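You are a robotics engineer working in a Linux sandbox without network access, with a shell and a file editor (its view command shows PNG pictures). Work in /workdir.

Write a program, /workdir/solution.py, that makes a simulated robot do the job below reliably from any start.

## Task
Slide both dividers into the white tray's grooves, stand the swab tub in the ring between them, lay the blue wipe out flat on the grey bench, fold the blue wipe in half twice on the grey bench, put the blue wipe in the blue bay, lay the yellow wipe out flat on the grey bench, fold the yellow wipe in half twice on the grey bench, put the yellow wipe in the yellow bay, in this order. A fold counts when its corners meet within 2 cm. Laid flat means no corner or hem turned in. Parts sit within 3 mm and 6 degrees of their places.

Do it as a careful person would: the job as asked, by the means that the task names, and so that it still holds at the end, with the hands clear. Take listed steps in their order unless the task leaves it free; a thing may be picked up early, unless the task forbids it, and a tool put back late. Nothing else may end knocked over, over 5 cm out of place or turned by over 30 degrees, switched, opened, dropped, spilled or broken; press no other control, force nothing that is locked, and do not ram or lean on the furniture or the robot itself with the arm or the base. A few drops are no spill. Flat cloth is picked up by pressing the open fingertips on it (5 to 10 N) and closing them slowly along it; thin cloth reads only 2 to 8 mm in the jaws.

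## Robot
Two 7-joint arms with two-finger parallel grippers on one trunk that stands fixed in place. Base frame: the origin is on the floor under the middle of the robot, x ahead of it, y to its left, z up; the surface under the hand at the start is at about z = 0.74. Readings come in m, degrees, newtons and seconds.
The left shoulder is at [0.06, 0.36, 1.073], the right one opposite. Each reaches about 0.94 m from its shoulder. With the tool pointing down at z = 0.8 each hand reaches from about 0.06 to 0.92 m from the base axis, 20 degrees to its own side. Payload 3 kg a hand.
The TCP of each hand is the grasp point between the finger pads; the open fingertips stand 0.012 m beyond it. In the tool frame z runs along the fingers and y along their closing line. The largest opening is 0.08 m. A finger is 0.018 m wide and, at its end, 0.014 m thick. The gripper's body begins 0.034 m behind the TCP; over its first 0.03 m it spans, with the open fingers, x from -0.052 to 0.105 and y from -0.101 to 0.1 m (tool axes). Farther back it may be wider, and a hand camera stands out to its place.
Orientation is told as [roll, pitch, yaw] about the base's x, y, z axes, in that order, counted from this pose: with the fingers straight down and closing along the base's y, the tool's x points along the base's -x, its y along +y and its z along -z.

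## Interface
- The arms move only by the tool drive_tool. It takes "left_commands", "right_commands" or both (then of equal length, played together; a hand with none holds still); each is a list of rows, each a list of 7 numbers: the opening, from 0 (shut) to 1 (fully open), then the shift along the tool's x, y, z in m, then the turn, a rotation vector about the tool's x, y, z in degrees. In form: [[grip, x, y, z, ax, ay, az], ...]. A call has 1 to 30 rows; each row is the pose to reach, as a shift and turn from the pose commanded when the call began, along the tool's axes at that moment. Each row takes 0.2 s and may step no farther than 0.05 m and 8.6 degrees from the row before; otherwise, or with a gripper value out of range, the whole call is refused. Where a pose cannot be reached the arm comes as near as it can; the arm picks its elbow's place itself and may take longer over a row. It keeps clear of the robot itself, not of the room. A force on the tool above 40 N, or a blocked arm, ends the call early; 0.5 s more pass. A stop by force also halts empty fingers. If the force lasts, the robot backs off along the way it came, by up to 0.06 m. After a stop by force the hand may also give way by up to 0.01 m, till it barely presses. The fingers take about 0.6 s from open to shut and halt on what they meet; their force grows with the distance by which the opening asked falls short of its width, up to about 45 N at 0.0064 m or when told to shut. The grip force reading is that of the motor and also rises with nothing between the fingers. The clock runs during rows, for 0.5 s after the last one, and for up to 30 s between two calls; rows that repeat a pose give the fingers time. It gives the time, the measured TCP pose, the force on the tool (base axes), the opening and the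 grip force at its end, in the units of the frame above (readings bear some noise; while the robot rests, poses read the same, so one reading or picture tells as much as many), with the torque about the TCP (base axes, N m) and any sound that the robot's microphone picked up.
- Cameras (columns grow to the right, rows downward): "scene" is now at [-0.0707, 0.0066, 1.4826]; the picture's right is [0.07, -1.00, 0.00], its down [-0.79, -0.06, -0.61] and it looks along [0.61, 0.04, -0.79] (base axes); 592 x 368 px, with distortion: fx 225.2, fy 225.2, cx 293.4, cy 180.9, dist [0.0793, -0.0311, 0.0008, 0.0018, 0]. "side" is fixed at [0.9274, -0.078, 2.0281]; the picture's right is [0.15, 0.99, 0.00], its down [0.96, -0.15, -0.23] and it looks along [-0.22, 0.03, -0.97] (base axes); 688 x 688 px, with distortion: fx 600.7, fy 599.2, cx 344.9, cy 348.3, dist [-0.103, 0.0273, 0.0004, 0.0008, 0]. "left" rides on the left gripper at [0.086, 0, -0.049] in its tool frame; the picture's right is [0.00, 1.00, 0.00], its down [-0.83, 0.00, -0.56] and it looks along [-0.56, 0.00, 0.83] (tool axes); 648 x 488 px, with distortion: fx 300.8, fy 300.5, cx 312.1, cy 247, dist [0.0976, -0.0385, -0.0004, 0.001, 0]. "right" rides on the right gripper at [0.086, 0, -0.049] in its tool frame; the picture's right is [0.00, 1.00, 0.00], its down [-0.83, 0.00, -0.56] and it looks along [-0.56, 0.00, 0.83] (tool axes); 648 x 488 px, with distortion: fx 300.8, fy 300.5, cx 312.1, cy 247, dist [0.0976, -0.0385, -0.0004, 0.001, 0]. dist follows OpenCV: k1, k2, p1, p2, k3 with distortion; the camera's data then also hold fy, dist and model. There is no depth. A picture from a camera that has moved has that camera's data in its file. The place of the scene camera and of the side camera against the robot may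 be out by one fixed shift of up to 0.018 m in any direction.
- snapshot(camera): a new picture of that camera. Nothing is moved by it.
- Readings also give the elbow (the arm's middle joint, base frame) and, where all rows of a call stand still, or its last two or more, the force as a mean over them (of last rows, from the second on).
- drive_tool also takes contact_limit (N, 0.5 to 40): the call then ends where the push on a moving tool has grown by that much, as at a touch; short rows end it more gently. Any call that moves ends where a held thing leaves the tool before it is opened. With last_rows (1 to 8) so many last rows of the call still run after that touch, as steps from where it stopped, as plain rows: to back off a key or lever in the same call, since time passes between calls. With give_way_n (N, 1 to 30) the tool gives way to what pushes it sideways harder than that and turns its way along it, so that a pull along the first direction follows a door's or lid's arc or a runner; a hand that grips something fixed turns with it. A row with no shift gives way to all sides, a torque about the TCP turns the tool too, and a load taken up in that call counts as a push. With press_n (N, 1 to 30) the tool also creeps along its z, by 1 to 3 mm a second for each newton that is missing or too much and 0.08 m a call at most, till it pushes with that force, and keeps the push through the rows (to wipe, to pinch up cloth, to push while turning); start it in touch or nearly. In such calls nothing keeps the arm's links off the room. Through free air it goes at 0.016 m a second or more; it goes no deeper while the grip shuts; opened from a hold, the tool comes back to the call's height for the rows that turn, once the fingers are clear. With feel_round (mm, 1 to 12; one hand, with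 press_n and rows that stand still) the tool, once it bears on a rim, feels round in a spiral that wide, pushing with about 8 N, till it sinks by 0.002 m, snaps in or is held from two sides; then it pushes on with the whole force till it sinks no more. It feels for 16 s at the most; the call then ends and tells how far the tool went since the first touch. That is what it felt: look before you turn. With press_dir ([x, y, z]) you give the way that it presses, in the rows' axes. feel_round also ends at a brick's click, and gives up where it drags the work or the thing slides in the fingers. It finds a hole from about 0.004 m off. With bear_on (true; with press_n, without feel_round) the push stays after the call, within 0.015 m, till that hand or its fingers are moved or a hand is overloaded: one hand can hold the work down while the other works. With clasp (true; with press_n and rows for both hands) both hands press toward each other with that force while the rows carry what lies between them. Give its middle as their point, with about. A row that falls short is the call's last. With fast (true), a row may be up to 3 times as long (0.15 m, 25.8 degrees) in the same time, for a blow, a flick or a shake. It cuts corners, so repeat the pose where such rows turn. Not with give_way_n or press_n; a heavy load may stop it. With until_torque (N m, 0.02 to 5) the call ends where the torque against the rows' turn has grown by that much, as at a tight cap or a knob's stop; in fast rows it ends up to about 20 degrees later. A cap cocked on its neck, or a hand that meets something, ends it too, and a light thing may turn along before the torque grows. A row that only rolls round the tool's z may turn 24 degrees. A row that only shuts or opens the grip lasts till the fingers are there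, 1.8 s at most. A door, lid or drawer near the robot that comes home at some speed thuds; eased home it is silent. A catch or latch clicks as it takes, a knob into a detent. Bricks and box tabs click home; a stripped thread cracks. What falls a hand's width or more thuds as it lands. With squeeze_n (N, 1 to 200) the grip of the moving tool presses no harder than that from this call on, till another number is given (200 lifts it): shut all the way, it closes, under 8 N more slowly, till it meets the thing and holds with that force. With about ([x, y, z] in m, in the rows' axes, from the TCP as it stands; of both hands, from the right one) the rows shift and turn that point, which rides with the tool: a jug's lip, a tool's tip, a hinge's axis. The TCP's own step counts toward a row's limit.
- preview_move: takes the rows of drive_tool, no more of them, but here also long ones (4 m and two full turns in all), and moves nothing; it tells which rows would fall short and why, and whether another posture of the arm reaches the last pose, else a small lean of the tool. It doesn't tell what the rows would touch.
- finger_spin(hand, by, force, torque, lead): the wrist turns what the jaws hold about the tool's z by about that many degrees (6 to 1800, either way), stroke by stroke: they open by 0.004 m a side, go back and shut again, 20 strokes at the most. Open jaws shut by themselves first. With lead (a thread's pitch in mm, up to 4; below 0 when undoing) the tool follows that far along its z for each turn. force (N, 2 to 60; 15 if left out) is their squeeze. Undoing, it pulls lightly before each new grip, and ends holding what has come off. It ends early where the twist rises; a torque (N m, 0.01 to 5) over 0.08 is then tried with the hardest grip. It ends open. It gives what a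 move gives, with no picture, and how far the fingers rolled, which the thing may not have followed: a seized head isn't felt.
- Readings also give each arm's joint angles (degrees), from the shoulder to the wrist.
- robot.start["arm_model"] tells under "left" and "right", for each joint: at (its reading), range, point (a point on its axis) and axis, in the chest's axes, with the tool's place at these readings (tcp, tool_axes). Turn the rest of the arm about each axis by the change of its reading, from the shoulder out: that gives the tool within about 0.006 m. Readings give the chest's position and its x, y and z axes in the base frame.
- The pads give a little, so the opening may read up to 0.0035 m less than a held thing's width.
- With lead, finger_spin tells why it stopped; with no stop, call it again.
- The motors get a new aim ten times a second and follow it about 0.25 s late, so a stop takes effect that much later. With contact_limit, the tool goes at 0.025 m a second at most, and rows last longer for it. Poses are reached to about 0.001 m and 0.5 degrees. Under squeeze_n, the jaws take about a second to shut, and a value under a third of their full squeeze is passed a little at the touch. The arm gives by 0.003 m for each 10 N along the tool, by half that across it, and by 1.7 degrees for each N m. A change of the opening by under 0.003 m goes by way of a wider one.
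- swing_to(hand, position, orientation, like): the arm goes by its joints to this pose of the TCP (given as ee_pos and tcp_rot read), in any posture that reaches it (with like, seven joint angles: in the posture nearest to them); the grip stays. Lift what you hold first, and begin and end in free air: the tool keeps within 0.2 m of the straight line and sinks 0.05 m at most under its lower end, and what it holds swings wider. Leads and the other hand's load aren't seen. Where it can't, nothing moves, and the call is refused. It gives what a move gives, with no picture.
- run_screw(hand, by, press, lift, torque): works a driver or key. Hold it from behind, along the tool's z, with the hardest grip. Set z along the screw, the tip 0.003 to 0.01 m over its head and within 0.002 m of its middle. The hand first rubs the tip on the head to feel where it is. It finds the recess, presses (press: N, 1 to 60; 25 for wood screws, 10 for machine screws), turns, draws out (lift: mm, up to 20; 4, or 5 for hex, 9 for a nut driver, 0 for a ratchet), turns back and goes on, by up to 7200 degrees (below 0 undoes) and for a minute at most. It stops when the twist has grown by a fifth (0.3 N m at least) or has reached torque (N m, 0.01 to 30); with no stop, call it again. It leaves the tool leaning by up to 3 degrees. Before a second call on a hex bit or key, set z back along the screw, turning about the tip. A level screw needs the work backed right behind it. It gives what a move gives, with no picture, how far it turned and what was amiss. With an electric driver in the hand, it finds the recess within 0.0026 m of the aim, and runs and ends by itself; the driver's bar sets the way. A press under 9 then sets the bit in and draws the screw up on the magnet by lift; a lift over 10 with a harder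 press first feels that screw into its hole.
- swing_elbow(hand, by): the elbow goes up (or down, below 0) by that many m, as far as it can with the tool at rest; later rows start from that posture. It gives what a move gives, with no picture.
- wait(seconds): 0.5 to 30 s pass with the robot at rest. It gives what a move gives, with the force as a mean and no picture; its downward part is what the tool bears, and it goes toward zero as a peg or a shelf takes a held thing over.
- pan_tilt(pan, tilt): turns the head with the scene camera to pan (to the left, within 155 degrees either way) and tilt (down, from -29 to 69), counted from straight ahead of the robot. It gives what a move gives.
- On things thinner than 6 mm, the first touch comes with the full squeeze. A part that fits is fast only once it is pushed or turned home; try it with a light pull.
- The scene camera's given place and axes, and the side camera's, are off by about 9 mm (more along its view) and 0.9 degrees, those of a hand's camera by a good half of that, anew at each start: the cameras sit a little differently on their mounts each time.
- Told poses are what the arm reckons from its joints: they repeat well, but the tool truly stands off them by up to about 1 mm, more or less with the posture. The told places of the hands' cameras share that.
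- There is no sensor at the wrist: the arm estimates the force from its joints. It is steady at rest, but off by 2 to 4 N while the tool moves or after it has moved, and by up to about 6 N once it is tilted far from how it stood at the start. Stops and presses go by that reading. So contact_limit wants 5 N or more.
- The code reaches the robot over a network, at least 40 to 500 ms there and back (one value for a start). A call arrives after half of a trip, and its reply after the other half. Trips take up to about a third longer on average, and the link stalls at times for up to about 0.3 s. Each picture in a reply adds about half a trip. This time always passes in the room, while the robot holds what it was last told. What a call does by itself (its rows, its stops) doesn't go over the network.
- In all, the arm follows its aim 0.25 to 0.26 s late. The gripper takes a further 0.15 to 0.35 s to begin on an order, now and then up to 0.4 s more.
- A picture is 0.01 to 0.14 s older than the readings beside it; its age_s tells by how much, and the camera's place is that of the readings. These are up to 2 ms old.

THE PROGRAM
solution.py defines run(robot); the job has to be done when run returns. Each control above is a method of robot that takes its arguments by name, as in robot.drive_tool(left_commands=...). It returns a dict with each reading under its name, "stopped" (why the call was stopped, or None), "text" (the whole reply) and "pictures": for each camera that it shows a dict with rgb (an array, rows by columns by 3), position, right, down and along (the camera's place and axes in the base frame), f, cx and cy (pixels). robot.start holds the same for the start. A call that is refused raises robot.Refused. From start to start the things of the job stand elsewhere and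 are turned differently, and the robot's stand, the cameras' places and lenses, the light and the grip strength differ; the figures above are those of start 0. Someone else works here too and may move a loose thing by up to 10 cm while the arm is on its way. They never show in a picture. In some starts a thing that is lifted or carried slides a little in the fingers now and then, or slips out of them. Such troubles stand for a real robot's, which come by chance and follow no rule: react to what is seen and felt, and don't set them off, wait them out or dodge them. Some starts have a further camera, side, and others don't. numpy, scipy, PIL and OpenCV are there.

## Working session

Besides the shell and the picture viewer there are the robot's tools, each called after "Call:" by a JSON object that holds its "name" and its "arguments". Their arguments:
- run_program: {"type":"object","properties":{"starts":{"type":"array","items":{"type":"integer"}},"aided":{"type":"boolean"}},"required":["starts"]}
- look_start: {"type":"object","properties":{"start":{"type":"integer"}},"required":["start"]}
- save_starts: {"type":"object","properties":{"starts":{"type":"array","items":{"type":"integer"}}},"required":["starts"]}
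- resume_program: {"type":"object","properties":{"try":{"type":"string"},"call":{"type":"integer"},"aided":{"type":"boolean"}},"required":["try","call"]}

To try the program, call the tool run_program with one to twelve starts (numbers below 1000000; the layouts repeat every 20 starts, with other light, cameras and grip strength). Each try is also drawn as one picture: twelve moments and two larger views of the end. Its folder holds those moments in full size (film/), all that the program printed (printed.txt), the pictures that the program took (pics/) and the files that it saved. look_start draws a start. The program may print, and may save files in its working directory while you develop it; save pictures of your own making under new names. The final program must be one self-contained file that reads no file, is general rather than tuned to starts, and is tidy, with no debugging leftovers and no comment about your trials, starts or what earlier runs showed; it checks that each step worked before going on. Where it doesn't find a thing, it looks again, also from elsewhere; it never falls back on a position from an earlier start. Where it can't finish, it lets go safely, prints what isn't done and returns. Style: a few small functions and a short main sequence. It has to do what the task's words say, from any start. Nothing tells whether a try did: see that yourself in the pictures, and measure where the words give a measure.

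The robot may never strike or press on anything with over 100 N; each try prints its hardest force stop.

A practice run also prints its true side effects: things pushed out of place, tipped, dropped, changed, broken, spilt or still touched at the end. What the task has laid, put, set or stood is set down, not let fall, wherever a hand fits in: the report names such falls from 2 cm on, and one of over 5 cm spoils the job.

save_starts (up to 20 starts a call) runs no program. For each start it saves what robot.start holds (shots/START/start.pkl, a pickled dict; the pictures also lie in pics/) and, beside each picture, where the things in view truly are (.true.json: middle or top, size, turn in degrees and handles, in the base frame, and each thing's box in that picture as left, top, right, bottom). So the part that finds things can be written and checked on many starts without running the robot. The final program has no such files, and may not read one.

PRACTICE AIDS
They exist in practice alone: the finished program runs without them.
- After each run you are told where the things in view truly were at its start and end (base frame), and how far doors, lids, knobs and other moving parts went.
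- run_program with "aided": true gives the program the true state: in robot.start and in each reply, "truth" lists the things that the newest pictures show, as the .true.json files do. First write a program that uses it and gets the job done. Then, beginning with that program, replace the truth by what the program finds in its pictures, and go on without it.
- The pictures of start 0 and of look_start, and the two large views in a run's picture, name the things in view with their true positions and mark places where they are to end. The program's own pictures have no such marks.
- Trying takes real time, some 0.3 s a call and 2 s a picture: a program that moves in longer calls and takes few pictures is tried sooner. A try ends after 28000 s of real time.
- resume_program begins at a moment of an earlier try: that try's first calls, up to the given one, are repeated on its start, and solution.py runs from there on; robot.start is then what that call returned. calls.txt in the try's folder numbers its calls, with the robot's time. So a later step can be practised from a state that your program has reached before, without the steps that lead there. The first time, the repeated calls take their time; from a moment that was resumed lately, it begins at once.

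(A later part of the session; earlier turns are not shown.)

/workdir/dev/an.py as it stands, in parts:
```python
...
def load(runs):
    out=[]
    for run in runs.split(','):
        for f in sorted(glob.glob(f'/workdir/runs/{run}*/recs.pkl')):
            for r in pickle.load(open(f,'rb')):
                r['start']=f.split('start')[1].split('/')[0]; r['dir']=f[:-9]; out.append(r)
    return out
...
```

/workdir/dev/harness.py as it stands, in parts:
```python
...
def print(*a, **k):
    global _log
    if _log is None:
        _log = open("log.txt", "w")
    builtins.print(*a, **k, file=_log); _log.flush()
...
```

```bash
cd /workdir && cat dev/harness.py dev/x_r.py dev/res.py dev/an.py dev/steps.py dev/pics.py; cat flat.sh
```

```text
# ================= development harness =================
import builtins, time, pickle, traceback
_log = None
def print(*a, **k):
    global _log
    if _log is None:
        _log = open("log.txt", "w")
    builtins.print(*a, **k, file=_log); _log.flush()
np.set_printoptions(precision=4, suppress=True, linewidth=200)
VIEWS = []
class Spy:
    def __init__(self, robot):
        self._r = robot; self.start = robot.start; self.Refused = robot.Refused; self.n = 0; self.truth = robot.start.get("truth"); self.last = robot.start
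        self.elbow = [0, 0]
    def __getattr__(self, name):
        f = getattr(self._r, name)
        def call(**kw):
            r = f(**kw); self.n += 1
            if r.get("truth") is not None and name == "snapshot": self.truth = r["truth"]
            if name == "snapshot":
                p = dict(r["pictures"][kw["camera"]]); p.pop("rgb")
                VIEWS.append(dict(n=self.n, cam=kw["camera"], pic=p, truth=r.get("truth"), fix=RIG.fix.get(kw["camera"]) if RIG else None, state={k: v for k, v in self.last.items() if k[:5] in ("left_", "right")}))
                print(f"[{self.n}] snap {kw['camera']} #{len(VIEWS)-1}")
            elif "clock" in r and "left_ee_pos" in r:
                self.last = r
                self.elbow = [max(self.elbow[0], r["left_elbow"][1]), min(self.elbow[1], r["right_elbow"][1])]
                hs = [h for h in HANDS if h + "_commands" in kw or kw.get("hand") == h]
                o = {k: v for k, v in kw.items() if "commands" not in k}
                extra = [l for l in r["text"].split("\n") if not l.startswith(("left_", "right_", "clock", "chest", "head", "left joints", "right joints", "stops so far", "hardest press"))]
                print(f"[{self.n}] t{r['clock']} {name if name != 'drive_tool' else ''}{o or ''}", *[f"{h[0]}:{r[h+'_ee_pos']}{r[h+'_tcp_rot']} F{r[h+'_force']} w{r[h+'_gripper_width']} ey{r[h+'_elbow'][1]:.2f} j{[int(j) for j in r[h+'_joint angles']]}".replace(", ", ",") for h in hs], *[" !! " + e[:150] for e in extra])
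            else:
                print(f"[{self.n}] {name}", r["text"][:300])
            return r
        return call
RIG = None
def true(name, rig=None):
    if RIG.robot.truth is None: return []
    RIG.robot.snapshot(camera="side")
    return [t for t in RIG.robot.truth if t["name"] == name]
def note(*a):
    print(*a); builtins.print(*a)
def run(robot):
    global RIG
    t = time.time()
    spy = Spy(robot)
    RIG = Rig(spy)
    try:
        experiment(RIG)
    except Exception:
        print(traceback.format_exc()); note(traceback.format_exc()[-150:])
    pickle.dump(VIEWS, open("views.pkl", "wb"))
    note("real", round(time.time() - t), "elbows", spy.elbow)

LAYOUTS = np.array([[0.5614, 0.2642, 0.9982], [0.5837, 0.2151, 0.989], [0.4935, 0.2104, 1.0358], [0.5667, 0.2768, 1.0218], [0.5899, 0.2548, 1.057], [0.4728, 0.2177, 1.0291], [0.6048, 0.2848, 1.0611], [0.5467, 0.231, 1.0385], [0.6288, 0.2162, 1.0805], [0.6068, 0.3269, 1.0164], [0.5048, 0.2366, 1.064], [0.5453, 0.2087, 1.0472], [0.5826, 0.2271, 1.0307], [0.6056, 0.2264, 1.017], [0.4628, 0.2471, 1.0186], [0.4563, 0.256, 1.0283], [0.515, 0.2658, 1.0849], [0.5355, 0.2281, 0.9809], [0.5842, 0.266, 1.003], [0.5577, 0.2604, 1.0648]])
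def layout(rig):
    return int(np.argmin(np.linalg.norm(LAYOUTS - rig.robot.start["left_ee_pos"], axis=1)))
def corners_of(colour, tag=""):
    t = true(colour + " wipe")
    if not t: return None, None
    t = t[0]
    C = np.array(t["own_corners"])
    note(tag, "d01,12,23,30,02,13", [int(round(1000 * np.linalg.norm(C[i] - C[j]))) for i, j in ((0, 1), (1, 2), (2, 3), (3, 0), (0, 2), (1, 3))], t["lies_open"], t["top_z"])
    print(t)
    return C, np.array(t["centre"])

V = dict(colour="blue")
EVENTS = open("events.txt", "w") if False else None
def ev(*a):
    global EVENTS
    if EVENTS is None: EVENTS = open("events.txt", "w")
    s = " ".join(str(np.round(1000 * x, 1).tolist()).replace(" ", "") if isinstance(x, np.ndarray) else str(x) for x in a)
    print("EV", s); builtins.print(s, file=EVENTS); EVENTS.flush()
def mm(x):
    return str(np.round(1000 * np.array(x)).astype(int).tolist()).replace(" ", "")
def cloth():
    t = [t for t in (RIG.robot.truth or []) if t["name"] == V["colour"] + " wipe"]
    return t[0] if t else None
def stack(t, turn=0):
    C = np.array(t["own_corners"])[V.get("order", [0, 1, 2, 3])]
    R = placed(frame([0, 0, 0], -turn), C - C[3])[:3]
    return f"d{mm(R[:, 0])} e{mm(R[:, 1])} z{mm(R[:, 2])} top {t['top_z']} WORST {mm(max(np.linalg.norm(C[i] - C[j]) for i, j in combinations(range(4), 2)))}"
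def mark(tag, *a):
    rig = RIG
    if tag == "survey":
        t = cloth(); s = [f"  see#{len(VIEWS)-1} t{rig.state['clock']:.0f} share {a[0].share:.2f}"]
        if t:
            C = np.array(t["own_corners"]); s += ["true", t["lies_open"], mm([np.linalg.norm(C[i] - C[j]) for i, j in ((0, 1), (1, 2), (2, 3), (3, 0), (0, 2), (1, 3))]), t["top_z"]]
        return ev(*s)
    if tag == "bay":
        t = true(V["colour"] + " wipe")
        if not t: return ev(tag, *a)
        C = np.array(t[0]["own_corners"])
        return ev("BAY", *a[1:], stack(t[0], a[0]))
    if tag in ("pre", "held", "folded"):
        t = true(V["colour"] + " wipe")
        if not t: return ev(" ", tag)
        C = np.array(t[0]["own_corners"])
        if tag == "pre":
            n, mid, d, e = a[0], a[1], way(a[2]), way(a[2] + 90)
            V["n"] = n
            far = [i for i in range(4) if (C[i] - mid) @ d > 0]
            if len(far) != 2: V["pairs"] = []; return ev("odd")
            V["pairs"] = [(i, [j for j in ((i + 1) % 4, (i - 1) % 4) if j not in far][0]) for i in far]
            V["pairs"].sort(key=(lambda p: p[0] not in V.get("top", ())) if n == 2 else (lambda p: -C[p[0]] @ e))
            if n == 1: V["top"] = far
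            else: (ot, ob), (it, ib) = V["pairs"]; V["order"] = [ot, it, ib, ob]
            V["line"] = [f"F{n} pre", mm([((C[i] + C[j] - 2 * mid) @ d, (C[i] - C[j]) @ e) for i, j in V["pairs"]])]
        elif tag == "held":
            if V["n"] == 2: ev("   held", *a, stack(t[0]))
        elif V["n"] == 2: ev(*V["line"], stack(t[0]))
        elif V["pairs"]: ev(*V["line"], "fold", mm([(C[i] - C[j])[:2] for i, j in V["pairs"]]), "WORST", mm(max(np.linalg.norm(C[i] - C[j]) for i, j in V["pairs"])))
        return
    ev(tag, *a)

def both_calibrated(rig, parts=False):
    tray = find_tray(rig)
    if parts:
        try:
            insert_divider(rig, tray, GROOVES[0], 2)
            insert_divider(rig, tray, GROOVES[1], 1)
            stand_tub(rig, tray)
        except Failed as e:
            note("RIGID", e); release(rig)
    rig.travel("right", tool([0.6, -0.4, 0.92]))
    approach(rig, {"right": ASIDE["right"]}, OPEN, 0.066)
    over = placed(tray, [-0.04, 0.15, 0.2])
    calibrate(rig, "left", tray, [tool(over, -20), tool(over, -85, -10), tool(over, -150)], 0.0005)
    return tray

RECS = []
def begin(kind, **par):
    RECS.append(dict(kind=kind, par=par, t=RIG.state["clock"], colour=V["colour"], cycle=V.get("cycle")))
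    return par
def rec(tag, shape=None, look=(), **kw):
    if not RECS: return
    for hand in look:
        if V.get("pics", 1): RIG.look(hand)
    if shape is None:
        t = true(V["colour"] + " wipe"); t = t[0] if t else None
    else:
        t = cloth(); kw.update(quad=shape.quad(), rim=np.float32(shape.rim[:, :2]), share=shape.share)
    if t: kw.update(C=np.array(t["own_corners"]), top=t["top_z"], open=t["lies_open"])
    RECS[-1][tag] = dict(kw, n=RIG.robot.n, poses={h: RIG.pose(h) for h in HANDS})
    RECS[-1]["order"] = V.get("order"); RECS[-1]["pairs"] = V.get("pairs")
    pickle.dump(RECS, open("recs.pkl", "wb"))
    return kw.get("C")
def worst(C):
    return max(np.linalg.norm(C[i] - C[j]) for i, j in combinations(range(4), 2))
def pair_up(C, mid, facing, n):
    d, e = way(facing), way(facing + 90)
    far = [i for i in range(4) if (C[i] - mid) @ d > 0]
    if len(far) != 2 or (far[0] - far[1]) % 2 == 0: V["pairs"] = None; return
    V["pairs"] = [(i, [j for j in ((i + 1) % 4, (i - 1) % 4) if j not in far][0]) for i in far]
    V["pairs"].sort(key=(lambda p: p[0] not in V.get("top", ())) if n == 2 else (lambda p: -C[p[0]] @ e))
    if n == 1: V["top"] = far
    else: (ot, ob), (it, ib) = V["pairs"]; V["order"] = [ot, it, ib, ob]

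def experiment(rig):
    global RNG
    RNG = np.random.default_rng(1)
    tray = resumed(rig)
    V.update(colour="yellow", cycle=0)
    shape = survey(rig, "yellow", tray, WORK)
    for step, kw in trial(rig, tray):
        shape = step(rig, "yellow", tray, shape, **kw) or survey(rig, "yellow", tray, WORK)
import pickle,sys
V=pickle.load(open(f'/workdir/runs/{sys.argv[1]}/views.pkl','rb'))
F={c:[v['fix'].tolist() for v in V if v['cam']==c][-1] for c in ('left','right')}
open('/workdir/dev/x_fix.py','w').write(f"\ndef resumed(rig):\n    rig.fix.update({{k: np.array(v) for k, v in {F}.items()}})\n    return frame([0.64, -0.298, 0.744])\n")
import pickle,sys,glob,numpy as np
from itertools import combinations
def mm(x): return str(np.round(1000*np.array(x)).astype(int).tolist()).replace(' ','')
def way(a): return np.array([np.cos(np.radians(a)),np.sin(np.radians(a)),0])
def worst(C): return max(np.linalg.norm(C[i]-C[j]) for i,j in combinations(range(4),2))
def load(runs):
    out=[]
    for run in runs.split(','):
        for f in sorted(glob.glob(f'/workdir/runs/{run}*/recs.pkl')):
            for r in pickle.load(open(f,'rb')):
                r['start']=f.split('start')[1].split('/')[0]; r['dir']=f[:-9]; out.append(r)
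    return out
def axes(s):
    q=s['quad']; q=np.roll(q,-np.linalg.norm(q-np.median(s['C'],0),axis=1).argmin(),0)
    if 'back' in s: return np.array([s['back'],np.cross(s['back'],[0,0,1]),[0,0,1]]),q
    e=q[2]-q[3]; e/=np.linalg.norm(e); return np.array([np.cross(e,[0,0,1]),e,[0,0,1]]),q
def rel(r,tag,A=None):
    s=r[tag]; C=s['C'][r['order']]
    if A is None: A=axes(s)[0] if 'quad' in s else np.eye(3)
    return (C-C[3])[:3]@A.T
def stack(r,tag,A=None):
    if tag not in r or 'C' not in r[tag] or not r['order']: return '-'
    R=rel(r,tag,A); s=r[tag]
    t=f"d{mm(R[:,0])} e{mm(R[:,1])} z{mm(R[:,2])} W{mm(worst(s['C']))}"
    if tag=='post':
        t+=f" top{mm(s['top']-.74)}"
        if 'quad' in s: q=axes(s)[1]; t+=" "+mm(np.linalg.norm(q-np.roll(q,-1,0),axis=1))
    return t
def w(r): return '/'.join(','.join('%.1f'%(1000*x) for x in r[t]['widths']) for t in('shut','held') if t in r and 'widths' in r[t])
def pre(r):
    s=r['pre'];C=s['C']; d,e=way(s['facing']),way(s['facing']+90)
    return mm([((C[i]+C[j]-2*s['mid'])@d,(C[i]-C[j])@e) for i,j in r['pairs']]) if r['pairs'] else '?'
def prs(r,t):
    return mm([(r[t]['C'][i]-r[t]['C'][j])[:2] for i,j in r['pairs']])+' W'+mm(max(np.linalg.norm(r[t]['C'][i]-r[t]['C'][j]) for i,j in r['pairs'])) if t in r and r['pairs'] else '-'
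def par(r): return ' '.join(f"{k}={v*1000:g}" if isinstance(v,float) and abs(v)<.5 else f"{k}={v}" for k,v in r['par'].items())
if __name__=='__main__':
    R=load(sys.argv[1])
    for kind in sys.argv[2:]:
        print('==',kind)
        for r in sorted([r for r in R if r['kind']==kind and 'pre' in r],key=lambda r:[str(v) for v in r['par'].values()]):
            h=f"{r['start']}.{r['cycle']} {par(r)} w{w(r)}"
            if kind=='F1': print(h,'pre',pre(r),*(['open',prs(r,'open')] if 'open' in r else []),'->',prs(r,'post'),'top'+mm(r['post']['top']-.74) if 'post' in r else '')
            elif kind[:2]=='F2': print(h,'pre',pre(r),*[t+mm(-rel(r,t)[:,2]) for t in ('hang','held') if t in r and r['order'] and 'C' in r[t]],'->',stack(r,'post'))
            else: print(h,stack(r,'pre'),'->',stack(r,'post'))
import sys; sys.path.insert(0,'/workdir/dev')
from an import *
for r in load(sys.argv[1]):
    if r['kind'] in sys.argv[2:]:
        print(r['start'],r['cycle'],r['kind'],par(r),w(r))
        for t,s in r.items():
            if isinstance(s,dict) and 'C' in s and r['order'] and worst(s['C'])<0.15:
                C=s['C'][r['order']]; R=(C-C[3])[:3]*[-1,1,1]
                print('  ',t,s['n'],'d',mm(R[:,0]),'e',mm(R[:,1]),'z',mm(R[:,2]),'W',mm(worst(C)),'top',mm(s['top']-.74),'ob',mm(C[3]-s['poses']['right'][:3,3]))
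import sys,glob,cv2,os,numpy as np
sys.path.insert(0,'/workdir/dev')
from an import *
from sheet import sheet
def shot(r,tag,cam):
    n=r[tag]['n']; fs=[f for f in sorted(glob.glob(r['dir']+f'/pics/*_{cam}.png'),key=lambda f:int(os.path.basename(f).split('_')[0]))]
    V=[v for v in pickle.load(open(r['dir']+'/views.pkl','rb')) if v['cam']==cam]
    fs=fs[-len(V):]
    k=[i for i,v in enumerate(V) if v['n']<=n][-1]
    im=cv2.imread(fs[k])
    if 'quad' in r[tag]:
        p=V[k]['pic']; c=r[tag]['quad'].mean(0)-p['position']; z=c@p['along']
        u,v=int(p['cx']+p['f']*(c@p['right'])/z),int(p['cy']+p['f']*(c@p['down'])/z)
        h=int(p['f']*np.linalg.norm(r[tag]['quad']-r[tag]['quad'].mean(0),axis=1).max()/z*1.25)
        im=im[max(v-h,0):v+h,max(u-h*4//3,0):u+h*4//3]
    else: im=im[int(os.environ.get("TOP",218)):,140-(218-int(os.environ.get("TOP",218)))*2//3:500+(218-int(os.environ.get("TOP",218)))*2//3]
    im=cv2.resize(im,(400,300),interpolation=cv2.INTER_CUBIC)
    im=np.uint8(np.clip(im*(200/np.percentile(im,99)),0,255))
    cv2.putText(im,f"{r['start']}.{r['cycle']} {r['kind']} {tag} {cam}",(4,16),0,0.55,(255,255,255),1)
    return im
if __name__=='__main__':
    R=load(sys.argv[1]); kind=sys.argv[2]; tags=[t.split(':') for t in sys.argv[3].split(',')]; who=sys.argv[6:]
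    ims=[shot(r,t,c) for r in R if r['kind']==kind and (not who or r['start'] in who or f"{r['start']}.{r['cycle']}" in who) and all(t in r for t,c in tags) for t,c in tags]
    sheet(ims,cols=int(sys.argv[4]),w=int(sys.argv[5]))
#!/bin/bash
# compact history of the flattening: flat.sh RUN
cd /workdir; for d in runs/$1_start*; do [ -f $d/events.txt ] && awk -v s=${d##*start} '/^CYCLE/{printf "\n%s %s:", s, substr($2,1,1); on=1} /^F1/{on=0} on&&/see#/{printf " %s%s", substr($1,4), "=" substr($4,2)} on&&/^(pull|slide|trail|spread|unreached|shake|hang|unfold|flip)/{printf " %s", $1}' $d/events.txt; done; echo
```

```bash
cd /workdir && cat src/b_parts.py; python3 dev/an.py 037 F1 F2 hop bay; python3 dev/steps.py 040 around
```

```text
# ---------------------------------------------------------------- the tray and its parts

FLOOR = BENCH + 0.004                       # top of the tray's floor
BAY = {"blue": 0.111, "yellow": -0.111}     # middles of the bays, along the tray
GROOVES = (-0.029, 0.029)
LABEL = (box((-0.0527, 0.0527), (-0.0527, 0.0527), (0,))[:, None] + disc(0.007, count=16)).reshape(-1, 3)
DIVIDER = [np.r_[box((-0.0015, 0.0015), (-0.0848, 0.0848), (0.004, 0.039)),
                 box((-0.0015, 0.0015), (-0.081, 0.081), (0.0,))],
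           box((-0.006, 0.006), (-0.022, 0.022), (0.039, 0.057))]
LID = [np.r_[disc(0.021, 0.074), disc(0.021, 0.09)]]
ON_BENCH = np.array([0.02, 0.02, 1e-5, 1e-5, 1e-5, 0.3])    # how a standing thing may differ from a guess


def over_bench(point):
    return 0.2 < point[0] < 1.03 and abs(point[1]) < 0.7


def spot(view, colour, z, least=12):
    """The patches of a colour over the bench, each with its middle."""
    found = [(view.middle(blob, z), blob) for blob in view.blobs(colour, least)]
    return [(middle, blob) for middle, blob in found if over_bench(middle)]


def guess_tray(view):
    """The tray's rough pose: a blue and a yellow label with white floor between them."""
    best, brightest = None, 1.15 * np.median(view.rgb)
    labels = [[middle for middle, blob in spot(view, colour, FLOOR, 40) if 0.007 < view.area(blob, FLOOR) < 0.018]
              for colour in BAY]
    for blue, yellow in product(*labels):
        pose = frame((blue + yellow) / 2, heading(blue - yellow) - 90)
        floor = view.pixels(placed(pose, box((-0.05, -0.04, 0.04, 0.05), (-0.01, 0, 0.01), (0,))))
        light = np.median(cv2.remap(view.rgb, np.float32([floor]), None, cv2.INTER_LINEAR).min(2))
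        if abs(gap(blue, yellow) - 2 * BAY["blue"]) < 0.035 and light > brightest:
            best, brightest = pose, light
    return best


def label_edges(view, tray):
    edges = []
    for colour, y in BAY.items():
        near = [blob for middle, blob in spot(view, colour, FLOOR, 400)
                if gap(middle, placed(tray, [0, y, 0])) < 0.065]
        if near:
            edges.append((view, view.edge(near[0], colour), LABEL + [0, y, 0]))
    return edges


def calibrate(rig, hand, tray, poses, doubt):
    """Fits the hand camera's mounting error and the tray's pose to the labels seen from the poses."""
    edges = []
    for pose in poses:
        rig.travel(hand, pose)
        edges += label_edges(rig.look(hand), tray)
    if len(edges) <= len(poses):
        return None

    def residuals(x):
        return np.concatenate([misfit(nudged(view.told, x[:6]), rays, [placed(nudged(tray, x[6:]), label)])
                               for view, rays, label in edges])

    x, share = solve(residuals, [0.003] * 3 + [0.004] * 3 + [doubt, doubt, 1e-4, 1e-6, 1e-6, 5 * doubt])
    print("calib", hand, np.round(x, 4), share)  # DEV
    if share < 0.7:
        return None
    rig.fix[hand] = x[:6]
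    return nudged(tray, x[6:])


def find_tray(rig):
    """Finds the tray and calibrates the right hand's camera on it."""
    for lookout in (None, (0.6, -0.3, BENCH), (0.6, -0.1, BENCH)):
        if lookout:
            rig.travel("right", viewpoint(lookout, 0.45, 0, 15))
        tray = guess_tray(rig.look("right" if lookout else "scene"))
        if tray is not None:
            poses = [viewpoint(tray[:3, 3], *how) for how in ((0.3, -65, 10), (0.25, 0, 0), (0.3, 65, 10), (0.33, 0, 22))]
            tray = calibrate(rig, "right", tray, poses, 0.02)
        if tray is not None:
            return tray
    raise Failed("the tray was not found")


def fit_things(view, colour, blobs, model, guesses, spread):
    """Refines the poses of like things by the outlines of their patches; gives them and the share that fits."""
    rays = np.concatenate([view.edge(blob, colour) for blob in blobs] + [np.empty((0, 3))])
    if len(rays) < 20:
        return guesses, 0.0

    def poses(x):
        return [nudged(guess, part) for guess, part in zip(guesses, x.reshape(-1, 6))]

    x, share = solve(lambda x: misfit(view.pose, rays, [placed(p, solid) for p in poses(x) for solid in model]),
                     np.tile(spread, len(guesses)))
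    print("fit", colour, [np.round(coordinates("right", p @ FINGERS_DOWN), 4).tolist() for p in poses(x)], round(share, 2))  # DEV
    return poses(x), share


def in_tray(tray, point):
    return (np.abs(placed(np.linalg.inv(tray), point)[..., :2]) < (0.09, 0.195)).all(-1)


def divider_in_rest(view, tray, count):
    """Pose of the nearest of so many dividers that stand in the rest."""
    blobs = [blob for middle, blob in spot(view, "red", BENCH + 0.03, 150) if not in_tray(tray, middle)]
    if not blobs:
        return None
    points = view.on_plane(np.argwhere(np.any(blobs, 0))[::5, ::-1], BENCH + 0.03)
    yaw = wrap(heading(np.linalg.eigh(np.cov(points[:, :2].T))[1][:, 0]), 180)
    rest = frame(at_height(points.mean(0), BENCH + 0.006), yaw)
    guesses = [rest @ frame([0.044 * (k - (count - 1) / 2), 0, 0]) for k in range(count)]
    poses, share = fit_things(view, "red", blobs, DIVIDER, guesses, ON_BENCH)
    return poses[0] if share > 0.4 else None


def standing_tub(view):
    lids = spot(view, "green", BENCH + 0.085, 100)
    if not lids:
        return None
    middle, blob = lids[0]
    (pose,), share = fit_things(view, "green", [blob], LID, [frame(at_height(middle, BENCH))], ON_BENCH * [1, 1, 1, 1, 1, 1e-4])
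    return pose if share > 0.3 else None


def holding(rig):
    return 0.035 < rig.width("right") < 0.048


def take(rig, find, grasp_of):
    """Homes in on a part with the right hand and lifts it; gives its pose in the hand, if it is held."""
    rig.opening["right"] = OPEN
    for _ in range(5):
        part = find(rig.look("right"))
        if part is None:
            return None
        grasp = grasp_of(part)
        hover = grasp @ frame([0, 0, -0.065])
        if np.linalg.norm(hover[:3, 3] - rig.place("right")) < 0.008:
            break
        rig.travel("right", hover, 0.12)
    rig.opening["right"] = 0.066
    if not rig.move("right", hover, grasp, step=0.015):
        rig.grip(["right"], 0.0)
    held = np.linalg.inv(rig.pose("right")) @ part
    rig.move("right", shifted(rig.pose("right"), 0.03 * UP), step=0.01)
    return held if holding(rig) else None


def lower_into(rig, goal, rim, shifts):
    """Lowers the held part past a rim that high to its seat, trying to the sides where it lands on the rim."""
    for shift in shifts:
        over = shifted(goal, shift + (rim + 0.006) * UP)
        rig.move("right", shifted(rig.pose("right"), 0.002 * UP), over, step=0.012)
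        if not holding(rig):
            return False
        rig.move("right", shifted(goal, shift - 0.003 * UP), contact_limit=8)
        print("depth short", rig.place("right") - goal[:3, 3])  # DEV
        if rig.place("right")[2] - goal[2, 3] < rim / 2:
            return True
    return False


def release(rig):
    rig.grip(["right"], 0.06)
    rig.move("right", shifted(rig.pose("right"), 0.07 * UP))


def pushed_home(rig, top):
    """Presses on a part with the shut fingers; tells whether its top is where it belongs."""
    rig.grip(["right"], 0.0)
    rig.travel("right", tool(top + (FINGERTIP + 0.025) * UP, -90), 0.13)
    touched = rig.move("right", tool(top + (FINGERTIP - 0.008) * UP, -90), contact_limit=7)
    error = rig.place("right")[2] - FINGERTIP - top[2]
    print("pushed home", bool(touched), error)  # DEV
    rig.move("right", shifted(rig.pose("right"), 0.06 * UP))
    return touched and abs(error) < 0.003


def insert_divider(rig, tray, groove, count):
    for attempt in range(4):
        rig.opening["right"] = OPEN
        rig.travel("right", viewpoint(placed(tray, [0.17, 0, 0]), 0.36, 25 * (attempt % 2), 0))
        held = take(rig, lambda view: divider_in_rest(view, tray, count),
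                    lambda divider: reaching("right", placed(divider, [0, 0, 0.054]), heading(divider[:3, 0])))
        seat = tray @ frame([0, groove, 0], -90)
        if held is None or not rig.travel("right", shifted(seat, 0.075 * UP) @ np.linalg.inv(held), 0.14):
            continue
        view = rig.look("right")
        (pose,), _ = fit_things(view, "red", view.blobs("red", 1000)[:1], DIVIDER, [rig.pose("right") @ held],
                                [0.002, 0.001, 0.008, 0.03, 0.002, 0.03])
        print("in hand change", np.round(coordinates("right", np.linalg.inv(rig.pose("right") @ held) @ pose @ FINGERS_DOWN), 4))  # DEV
        sunk = (rig.pose("right") @ held)[2, 3] - pose[2, 3]
        shifts = np.outer([0, 1, -1, 2, -2, 3, -3], 0.0016 * seat[:3, 0])
        if not lower_into(rig, shifted(seat, sunk * UP) @ np.linalg.inv(held), 0.041, shifts):
            break
        release(rig)
        if pushed_home(rig, placed(seat, [0, 0, 0.057])):
            return
        break
    raise Failed("a divider could not be slid into its grooves")


def stand_tub(rig, tray):
    for attempt in range(4):
        rig.opening["right"] = OPEN
        lids = spot(rig.look("scene"), "green", BENCH + 0.08, 4)
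        rig.travel("right", viewpoint(lids[0][0] if lids else (0.8, -0.05, BENCH), 0.3, 20, -10), 0.18)
        held = take(rig, standing_tub,
                    lambda tub: reaching("right", placed(tub, [0, 0, 0.068]), heading(tub[:3, 3] - SHOULDER["right"])))
        if held is None:
            continue
        goal = frame(tray[:3, 3], -90 - rig.state["right_tcp_rot"][2]) @ np.linalg.inv(held)
        if not rig.travel("right", shifted(goal, 0.075 * UP), 0.15):
            continue
        rig.look("right")  # DEV
        rig.move("right", shifted(goal, 0.035 * UP), step=0.012)
        rig.move("right", shifted(goal, -0.003 * UP), contact_limit=7)
        print("depth short", rig.place("right") - goal[:3, 3])  # DEV
        release(rig)
        if pushed_home(rig, placed(tray, [0, 0, 0.09])):
            return
    raise Failed("the swab tub could not be stood in its ring")
== F1
81.0 op=30 w2.2,2.2 pre [[6,-1],[1,0]] -> [[50,45],[1,5]] W67 top9
81.1 op=30 w2.2,2.2 pre [[0,1],[-3,1]] -> [[2,0],[1,4]] W5 top13
82.0 op=30 w2.0,2.2 pre [[0,-11],[-3,-11]] -> [[0,-10],[2,-4]] W11 top14
83.0 op=30 w2.2,2.2 pre [[-1,-5],[4,-9]] -> [[2,-8],[2,-6]] W10 top12
83.1 op=30 w2.2,2.2 pre [[-1,3],[1,2]] -> [[1,-1],[1,3]] W4 top13
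84.0 op=30 w2.0,2.3 pre [[6,-7],[2,-11]] -> [[6,-7],[4,-5]] W11 top21
84.1 op=30 w2.3,2.3 pre [[7,-1],[0,-1]] -> [[5,-2],[3,2]] W5 top19
85.0 op=30 w2.2,2.2 pre [[6,3],[1,4]] -> [[4,8],[11,10]] W16 top17
85.1 op=30 w1.9,2.2 pre [[3,3],[2,2]] -> [[2,2],[1,5]] W6 top12
86.0 op=30 w2.3,2.2 pre [[8,2],[4,4]] -> [[15,2],[4,2]] W15 top22
86.1 op=30 w2.2,2.2 pre [[4,4],[3,4]] -> [[3,1],[3,5]] W6 top16
87.0 op=30 w2.4,2.2 pre [[1,4],[0,-1]] -> [[3,2],[1,2]] W6 top12
87.1 op=30 w1.9,2.1 pre [[-2,5],[-1,5]] -> [[2,2],[2,7]] W8 top14
88.0 op=30 w2.1,1.8 pre [[6,-5],[4,-9]] -> [[18,-7],[17,-8]] W20 top17
89.0 op=30 w2.2,1.9 pre [[5,26],[-1,0]] -> [[13,16],[-1,6]] W22 top13
90.0 op=30 w2.2,2.4 pre [[-1,8],[2,7]] -> [[1,4],[1,7]] W8 top15
90.1 op=30 w2.4,2.2 pre [[0,4],[1,4]] -> [[3,1],[1,5]] W5 top15
93.0 op=30 w2.4,2.2 pre [[-1,-7],[0,-11]] -> [[2,-9],[2,-7]] W10 top15
93.1 op=30 w2.4,2.2 pre [[-3,5],[0,3]] -> [[2,0],[1,3]] W5 top12
== F2
81.0 op=66 tilt=45 squeeze=16 w4.6,5.2/4.3,4.8 pre [[-7,3],[46,52]] hang[-2,4,-1] held[-11,0,-4] -> d[7,13,10] e[-1,0,7] z[8,3,1] W13 top18 [127,123,126,124]
81.1 op=66 tilt=45 squeeze=16 w4.7,5.5/4.6,4.8 pre [[-3,-2],[0,-1]] hang[-2,4,3] held[-12,1,0] -> d[8,14,4] e[-1,1,1] z[5,1,1] W14 top19 [127,126,127,123]
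83.0 op=66 tilt=45 squeeze=16 w3.6,11.9/3.6,4.0 pre [[2,4],[-12,4]] hang[-1,0,16] held[-11,-7,15] -> d[72,70,87] e[-26,-20,-12] z[0,0,0] W88 top20 [138,125,118,127]
84.1 op=66 tilt=45 squeeze=16 w4.1,4.6/4.1,4.3 pre [[-7,-4],[-8,-1]] hang[-3,3,4] held[-12,-3,1] -> d[8,13,8] e[16,18,6] z[3,1,1] W22 top20 [128,122,123,139]
86.0 op=66 tilt=45 squeeze=16 w4.2,4.9/4.0,4.6 pre [[-6,-6],[-4,6]] hang[8,10,12] held[-4,3,7] -> d[17,16,13] e[12,12,17] z[5,2,0] W21 top21 [123,126,129,134]
86.1 op=66 tilt=45 squeeze=16 w4.2,4.7/4.1,4.6 pre [[-9,-1],[-3,-1]] hang[-15,6,3] held[-23,3,0] -> d[-4,14,5] e[-8,1,2] z[5,0,2] W21 top21 [135,122,125,131]
88.0 op=66 tilt=45 squeeze=16 w10.1,11.2/3.4,9.6 pre [[0,-2],[-15,-1]] hang[2,0,15] held[-6,-6,17] -> d[80,74,88] e[-14,11,18] z[0,1,0] W90 top30 [124,129,125,131]
89.0 op=66 tilt=45 squeeze=16 w4.0,4.5/3.9,4.3 pre [[-10,-3],[13,11]] hang[-11,4,-4] held[-18,3,-5] -> d[7,17,2] e[-3,2,20] z[13,0,4] W25 top24 [134,125,128,127]
90.0 op=66 tilt=45 squeeze=16 w4.6,4.8/4.4,4.6 pre [[-9,0],[3,0]] hang[-12,4,3] held[-19,2,2] -> d[-1,13,7] e[-7,0,7] z[6,0,1] W17 top21 [130,123,127,130]
93.0 op=66 tilt=45 squeeze=16 w3.9,4.0/3.7,4.0 pre [[3,2],[-11,1]] hang[-1,0,16] held[-12,-7,14] -> d[10,9,21] e[-4,3,8] z[6,3,1] W22 top29 [135,126,119,128]
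83.1 op=66 tilt=45 squeeze=200 w3.6,4.0/3.6,4.0 pre [[-6,2],[-3,2]] hang[-10,1,2] held[-19,1,1] -> d[8,13,6] e[1,1,2] z[6,2,2] W13 top17 [126,124,125,123]
87.0 op=66 tilt=45 squeeze=200 w3.5,4.6/3.5,4.5 pre [[-1,-1],[2,-1]] hang[-3,3,2] held[-12,-5,0] -> d[10,12,3] e[2,3,4] z[1,0,1] W12 top18 [128,126,127,122]
93.1 op=66 tilt=45 squeeze=200 w4.3,4.6/4.0,4.5 pre [[-6,-1],[-2,1]] hang[-4,2,3] held[-11,0,2] -> d[9,11,5] e[2,2,2] z[7,1,1] W12 top19 [127,126,127,123]
84.0 op=66 tilt=60 squeeze=16 w4.1,11.6/3.8,9.3 pre [[0,-1],[-13,2]] hang[3,4,16] held[-11,-11,13] -> d[29,23,36] e[-18,-17,-2] z[4,5,1] W36 top18 [125,126,128,126]
87.1 op=66 tilt=60 squeeze=16 w4.0,4.6/3.8,4.5 pre [[-8,0],[1,0]] hang[-17,2,3] held[-27,-3,0] -> d[-5,11,5] e[-5,0,2] z[5,0,1] W17 top22 [128,123,126,127]
90.1 op=66 tilt=60 squeeze=16 w4.1,5.3/3.9,5.1 pre [[-7,0],[-2,1]] hang[-5,2,2] held[-16,0,0] -> d[10,18,5] e[4,6,5] z[6,0,2] W19 top20 [130,125,125,124]
82.0 op=66 tilt=60 squeeze=200 w3.2,3.5/3.2,3.4 pre [[5,3],[-7,0]] hang[-1,-2,19] held[-15,-12,14] -> d[12,8,27] e[0,4,11] z[5,2,1] W29 top27 [141,125,122,127]
85.0 op=66 tilt=60 squeeze=200 w4.1,6.5/3.5,5.7 pre [[-16,2],[3,-6]] hang[-11,2,3] held[-23,-2,1] -> d[-6,8,6] e[-8,10,7] z[6,0,0] W24 top25 [133,126,123,132]
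85.1 op=66 tilt=60 squeeze=200 w3.8,4.6/3.5,4.6 pre [[-10,-2],[-3,-1]] hang[-16,3,0] held[-30,-1,0] -> d[-4,13,4] e[-2,5,3] z[5,0,2] W19 top22 [131,123,126,124]
== hop
87.0 depth=20 roll=3 tilt=25 w5.0/4.5 d[10,12,3] e[2,3,4] z[1,0,1] W12 -> d[13,14,8] e[15,12,11] z[2,0,0] W20 top17 [127,124,125,132]
88.0 depth=20 roll=3 tilt=45 w2.1 d[80,74,88] e[-14,11,18] z[0,1,0] W90 -> d[71,71,89] e[-34,-10,-2] z[0,0,0] W89 top27 [132,122,123,137]
93.1 depth=20 roll=3 tilt=45 w5.6/4.2 d[9,11,5] e[2,2,2] z[7,1,1] W12 -> d[16,16,12] e[12,8,11] z[5,0,0] W21 top19 [126,126,126,130]
83.0 depth=20 roll=6 tilt=25 w3.2/3.2 d[72,70,87] e[-26,-20,-12] z[0,0,0] W88 -> d[60,54,76] e[-39,-36,-37] z[2,2,1] W85 top17 [141,124,118,126]
83.1 depth=20 roll=6 tilt=25 w2.2 d[8,13,6] e[1,1,2] z[6,2,2] W13 -> d[9,18,6] e[2,3,1] z[5,-1,1] W18 top17 [131,121,123,126]
84.0 depth=26 roll=3 tilt=25 w9.9/8.7 d[29,23,36] e[-18,-17,-2] z[4,5,1] W36 -> d[29,25,39] e[-5,-5,3] z[0,0,0] W39 top21 [130,124,119,126]
81.0 depth=26 roll=3 tilt=45 w3.2/3.1 d[7,13,10] e[-1,0,7] z[8,3,1] W13 -> d[-8,9,5] e[1,6,3] z[10,5,4] W18 top22 [130,120,121,125]
90.1 depth=26 roll=3 tilt=45 w4.1/3.9 d[10,18,5] e[4,6,5] z[6,0,2] W19 -> d[37,39,33] e[-1,-3,-2] z[3,1,0] W39 top20 [118,125,125,120]
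81.1 depth=26 roll=6 tilt=25 w8.5/3.5 d[8,14,4] e[-1,1,1] z[5,1,1] W14 -> d[13,16,13] e[12,6,6] z[4,1,-1] W18 top26 [127,123,124,128]
82.0 depth=26 roll=6 tilt=25 w8.8/8.5 d[12,8,27] e[0,4,11] z[5,2,1] W29 -> d[80,58,82] e[-37,8,7] z[0,2,0] W88 top48 [107,131,120,131]
86.0 depth=26 roll=6 tilt=45 w5.9/3.4 d[17,16,13] e[12,12,17] z[5,2,0] W21 -> d[5,14,15] e[3,6,11] z[6,3,1] W19 top27 [126,123,127,126]
86.1 depth=26 roll=6 tilt=45 w9.2/8.8 d[-4,14,5] e[-8,1,2] z[5,0,2] W21 -> d[-7,-20,-30] e[-9,-9,24] z[6,-5,-5] W42 top47 [162,120,90,120]
== bay
83.1 depth=20 roll=3 w2.2 d[9,18,6] e[2,3,1] z[5,-1,1] W18 -> d[5,18,6] e[2,4,2] z[6,0,2] W18 top18 [134,120,123,125]
88.0 depth=20 roll=3 w4.4/2.1 d[59,63,85] e[-49,-24,-17] z[0,0,0] W87 -> d[42,57,80] e[-58,-31,-23] z[7,0,0] W83 top26 [136,121,125,151]
89.0 depth=20 roll=3 w5.0/2.5 d[7,17,2] e[-3,2,20] z[13,0,4] W25 -> d[3,13,2] e[-3,2,19] z[11,0,4] W23 top25 [135,124,126,128]
89.0 depth=20 roll=3 w3.9/1.9 d[3,13,2] e[-3,2,19] z[11,0,4] W23 -> d[-15,12,0] e[4,8,20] z[11,0,5] W29 top24 [134,120,124,124]
93.0 depth=20 roll=3 w2.2 d[10,9,21] e[-4,3,8] z[6,3,1] W22 -> d[5,8,20] e[-5,2,8] z[6,3,1] W22 top32 [138,122,116,129]
83.0 depth=20 roll=6 w2.9/2.9 d[60,54,76] e[-39,-36,-37] z[2,2,1] W85 -> d[-8,-8,14] e[8,11,7] z[5,4,2] W22 top21 [144,121,136,131]
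85.0 depth=20 roll=6 w0.0 d[-6,8,6] e[-8,10,7] z[6,0,0] W24 -> d[-8,8,6] e[-8,10,7] z[7,0,0] W25 top25 [134,125,124,133]
87.0 depth=20 roll=6 w3.7/3.5 d[13,14,8] e[15,12,11] z[2,0,0] W20 -> d[9,8,5] e[19,13,10] z[3,2,2] W21 top20 [123,125,128,135]
87.1 depth=20 roll=6 w2.9/2.7 d[-5,11,5] e[-5,0,2] z[5,0,1] W17 -> d[-19,8,5] e[5,1,2] z[4,2,1] W27 top32 [128,121,124,123]
88.0 depth=20 roll=6 w2.1 d[71,71,89] e[-34,-10,-2] z[0,0,0] W89 -> d[59,63,85] e[-49,-24,-17] z[0,0,0] W87 top27 [133,122,123,142]
93.0 depth=20 roll=6 w6.9/3.2 d[0,6,20] e[-1,9,9] z[6,3,1] W23 -> d[1,15,20] e[19,45,12] z[5,3,2] W48 top23 [135,122,131,146]
82.0 depth=26 roll=3 w2.1 d[80,58,82] e[-37,8,7] z[0,2,0] W88 -> d[77,70,93] e[-41,7,10] z[-2,-1,-2] W94 top42 [106,128,109,137]
82.0 depth=26 roll=3 w2.2 d[71,75,98] e[-47,8,11] z[-1,1,0] W99 -> d[72,75,97] e[-48,7,10] z[-1,1,0] W98 top39 [105,126,111,143]
83.1 depth=26 roll=3 w8.3/7.6 d[5,18,6] e[2,4,2] z[6,0,2] W18 -> d[8,42,-26] e[0,36,106] z[2,-4,3] W111 top65 [150,95,159,157]
84.0 depth=26 roll=3 w3.5/3.5 d[29,25,39] e[-5,-5,3] z[0,0,0] W39 -> d[3,0,14] e[2,1,0] z[5,4,1] W14 top31 [123,123,122,125]
84.1 depth=26 roll=3 w7.5/7.5 d[8,13,8] e[16,18,6] z[3,1,1] W22 -> d[-4,10,5] e[22,22,9] z[5,3,3] W24 top25 [130,125,124,146]
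85.0 depth=26 roll=3 w1.9 d[-8,8,6] e[-8,10,7] z[7,0,0] W25 -> d[-14,7,6] e[-13,11,7] z[6,0,0] W32 top28 [136,123,118,136]
85.0 depth=26 roll=3 w3.2/3.2 d[-14,7,6] e[-13,11,7] z[6,0,0] W32 -> d[-28,-2,-7] e[0,13,0] z[7,2,2] W29 top34 [133,116,125,122]
90.0 depth=26 roll=3 w4.3/3.7 d[-1,13,7] e[-7,0,7] z[6,0,1] W17 -> d[-17,7,6] e[-4,4,8] z[6,3,1] W26 top29 [128,118,123,134]
81.0 depth=26 roll=6 w3.2/3.2 d[-8,9,5] e[1,6,3] z[10,5,4] W18 -> d[-13,7,4] e[5,9,5] z[10,6,4] W21 top25 [128,118,118,134]
81.1 depth=26 roll=6 w8.8/3.2 d[13,16,13] e[12,6,6] z[4,1,-1] W18 -> d[13,16,10] e[23,11,4] z[5,1,2] W27 top26 [133,117,129,136]
82.0 depth=26 roll=6 w2.3 d[77,70,93] e[-41,7,10] z[-2,-1,-2] W94 -> d[71,75,98] e[-47,8,11] z[-1,1,0] W99 top41 [108,126,117,141]
85.1 depth=26 roll=6 w3.0/3.0 d[-4,13,4] e[-2,5,3] z[5,0,2] W19 -> d[-17,-13,2] e[-2,-5,8] z[4,-1,2] W22 top26 [136,123,127,128]
86.0 depth=26 roll=6 w3.6/3.5 d[5,14,15] e[3,6,11] z[6,3,1] W19 -> d[-13,14,11] e[2,18,11] z[6,3,3] W32 top36 [127,121,123,134]
86.1 depth=26 roll=6 w2.4 d[-7,-20,-30] e[-9,-9,24] z[6,-5,-5] W42 -> d[-11,-21,-28] e[-7,-5,29] z[5,-6,-6] W41 top38 [156,120,86,117]
86.1 depth=26 roll=6 w2.4 d[-11,-21,-28] e[-7,-5,29] z[5,-6,-6] W41 -> d[-12,-21,-25] e[-6,-3,32] z[3,-6,-6] W41 top35 [154,119,88,116]
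86.1 depth=26 roll=6 w2.1 d[-12,-21,-25] e[-6,-3,32] z[3,-6,-6] W41 -> d[-13,-21,-24] e[-6,-2,33] z[2,-6,-6] W41 top34 [153,121,88,115]
87.1 depth=26 roll=6 w3.0/3.0 d[-19,8,5] e[5,1,2] z[4,2,1] W27 -> d[-11,2,0] e[8,3,1] z[7,2,1] W15 top25 [125,121,128,128]
88.0 depth=26 roll=6 w2.6 d[42,57,80] e[-58,-31,-23] z[7,0,0] W83 -> d[39,57,80] e[-62,-36,-28] z[1,0,0] W85 top25 [139,120,122,154]
89.0 depth=26 roll=6 w2.2 d[-15,12,0] e[4,8,20] z[11,0,5] W29 -> d[-15,12,0] e[1,9,20] z[10,1,5] W30 top24 [135,122,123,124]
90.1 depth=26 roll=6 w6.1/4.1 d[37,39,33] e[-1,-3,-2] z[3,1,0] W39 -> d[-2,-2,-8] e[13,10,0] z[6,4,5] W14 top27 [133,121,143,143]
93.0 depth=26 roll=6 w2.4 d[5,8,20] e[-5,2,8] z[6,3,1] W22 -> d[0,6,20] e[-1,9,9] z[6,3,1] W23 top29 [142,124,121,126]
93.1 depth=26 roll=6 w8.5/3.7 d[16,16,12] e[12,8,11] z[5,0,0] W21 -> d[6,9,6] e[14,9,6] z[7,2,2] W17 top22 [130,124,122,133]
66 0 around depth=18 dab=press 5.1/5.1
   pre 2 d [-8,-9,-8] e [-4,-2,0] z [4,3,1] W 10 top 14 ob [-14,311,-81]
   shut 13 d [-6,-1,0] e [-1,-1,-3] z [28,13,18] W 29 top 31 ob [7,-3,-13]
   held 16 d [-8,-2,-1] e [-1,-1,-3] z [29,13,18] W 30 top 188 ob [6,-3,-14]
   open 21 d [-1,-2,0] e [-9,-3,-5] z [22,12,12] W 24 top 26 ob [17,2,-53]
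   dab0 28 d [0,-3,-2] e [-10,-4,-3] z [8,3,2] W 13 top 23 ob [27,-10,-53]
   dab1 34 d [1,-3,-2] e [-9,-4,-3] z [7,3,1] W 11 top 23 ob [14,3,-52]
   post 37 d [1,-3,-2] e [-9,-4,-3] z [7,3,1] W 11 top 23 ob [9,339,-79]
```

```bash
cd /workdir && cat runs/037_start80/events.txt | head -80; python3 - <<'E'
import pickle
V=pickle.load(open('runs/040_start66/views.pkl','rb'))
for t in V[-1]['truth']: print(t)
E
```

```text
CYCLE
  see#19 t132 share 0.31 true 0.32 [87,90,192,149,172,170] 0.801
fetch
  see#20 t151 share 0.42 true 0.42 [94,179,232,141,258,171] 0.787
scrape 349 0.06
  see#21 t174 share 0.45 true 0.45 [94,193,237,137,267,171] 0.78
scrape 191 0.06
  see#22 t190 share 0.47 true 0.48 [123,188,239,104,265,178] 0.781
scrape 180 0.06
  see#23 t206 share 0.48 true 0.49 [125,186,239,107,266,180] 0.779
shake
  see#26 t235 share 0.30 true 0.31 [116,67,183,62,161,123] 0.779
scrape 77 0.06
  see#27 t255 share 0.32 true 0.32 [116,68,184,73,158,123] 0.778
scrape 178 0.06
  see#28 t270 share 0.32 true 0.32 [116,68,184,74,159,122] 0.778
shake
  see#31 t300 share 0.30 true 0.3 [116,169,233,52,197,112] 0.78
scrape 271 0.06
  see#32 t318 share 0.31 true 0.3 [111,166,231,53,190,116] 0.78
missed [0.0]
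shake
  see#35 t338 share 0.30 true 0.3 [115,168,234,53,194,116] 0.78
missed [0.0]
shake
  see#38 t358 share 0.31 true 0.31 [116,172,236,51,197,116] 0.776
shake
  see#41 t387 share 0.35 true 0.35 [131,93,200,86,199,168] 0.771
scrape 275 0.06
  see#42 t406 share 0.37 true 0.37 [135,91,194,91,198,170] 0.777
scrape 181 0.06
  see#43 t425 share 0.43 true 0.43 [123,74,226,111,196,172] 0.772
scrape 180 0.06
  see#44 t441 share 0.44 true 0.44 [119,72,224,116,191,170] 0.773
missed [1.9]
shake
{'name': 'red divider', 'centre': [0.793, -0.316, 0.774], 'size': [0.17, 0.012, 0.057], 'yaw': -111.0, 'tilt': 0, 'foot_top_z': [0.746, 0.803]}
{'name': 'red divider', 'centre': [0.834, -0.332, 0.774], 'size': [0.17, 0.012, 0.057], 'yaw': -111.0, 'tilt': 0, 'foot_top_z': [0.746, 0.803]}
{'name': 'swab tub', 'centre': [0.868, -0.104, 0.785], 'size': [0.042, 0.042, 0.09], 'yaw': -23.0, 'tilt': 0, 'foot_top_z': [0.74, 0.83]}
{'name': 'blue wipe', 'centre': [0.686, 0.41, 0.756], 'corners': [[0.781, 0.454, 0.745], [0.63, 0.48, 0.755], [0.609, 0.399, 0.741], [0.715, 0.285, 0.746]], 'top_z': 0.796, 'own_corners': [[0.635, 0.464, 0.741], [0.609, 0.399, 0.741], [0.679, 0.289, 0.742], [0.781, 0.454, 0.745]], 'lies_open': 0.35}
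{'name': 'grey bench', 'top': [0.62, 0.052, 0.74], 'size': [1.18, 0.79], 'yaw': -90.0}
{'name': 'blue bay', 'top': [0.64, -0.187, 0.744], 'size': [0.17, 0.158], 'yaw': 180.0}
{'name': 'yellow wipe', 'centre': [0.409, 0.028, 0.747], 'corners': [[0.468, -0.031, 0.748], [0.469, 0.086, 0.746], [0.348, 0.092, 0.75], [0.348, -0.031, 0.746]], 'top_z': 0.763, 'own_corners': [[0.471, -0.025, 0.742], [0.469, -0.022, 0.741], [0.468, -0.031, 0.748], [0.472, -0.026, 0.744]], 'lies_open': 0.24}
{'name': 'yellow bay', 'top': [0.64, -0.409, 0.744], 'size': [0.17, 0.158], 'yaw': 180.0}
{'name': 'white tray', 'centre': [0.64, -0.298, 0.762], 'size': [0.18, 0.39, 0.045], 'yaw': 180.0, 'tilt': 0, 'foot_top_z': [0.74, 0.785]}
{'name': 'black slotted rest', 'centre': [0.813, -0.324, 0.75], 'size': [0.09, 0.088, 0.02], 'yaw': -111.0, 'tilt': 0, 'foot_top_z': [0.74, 0.76]}
```

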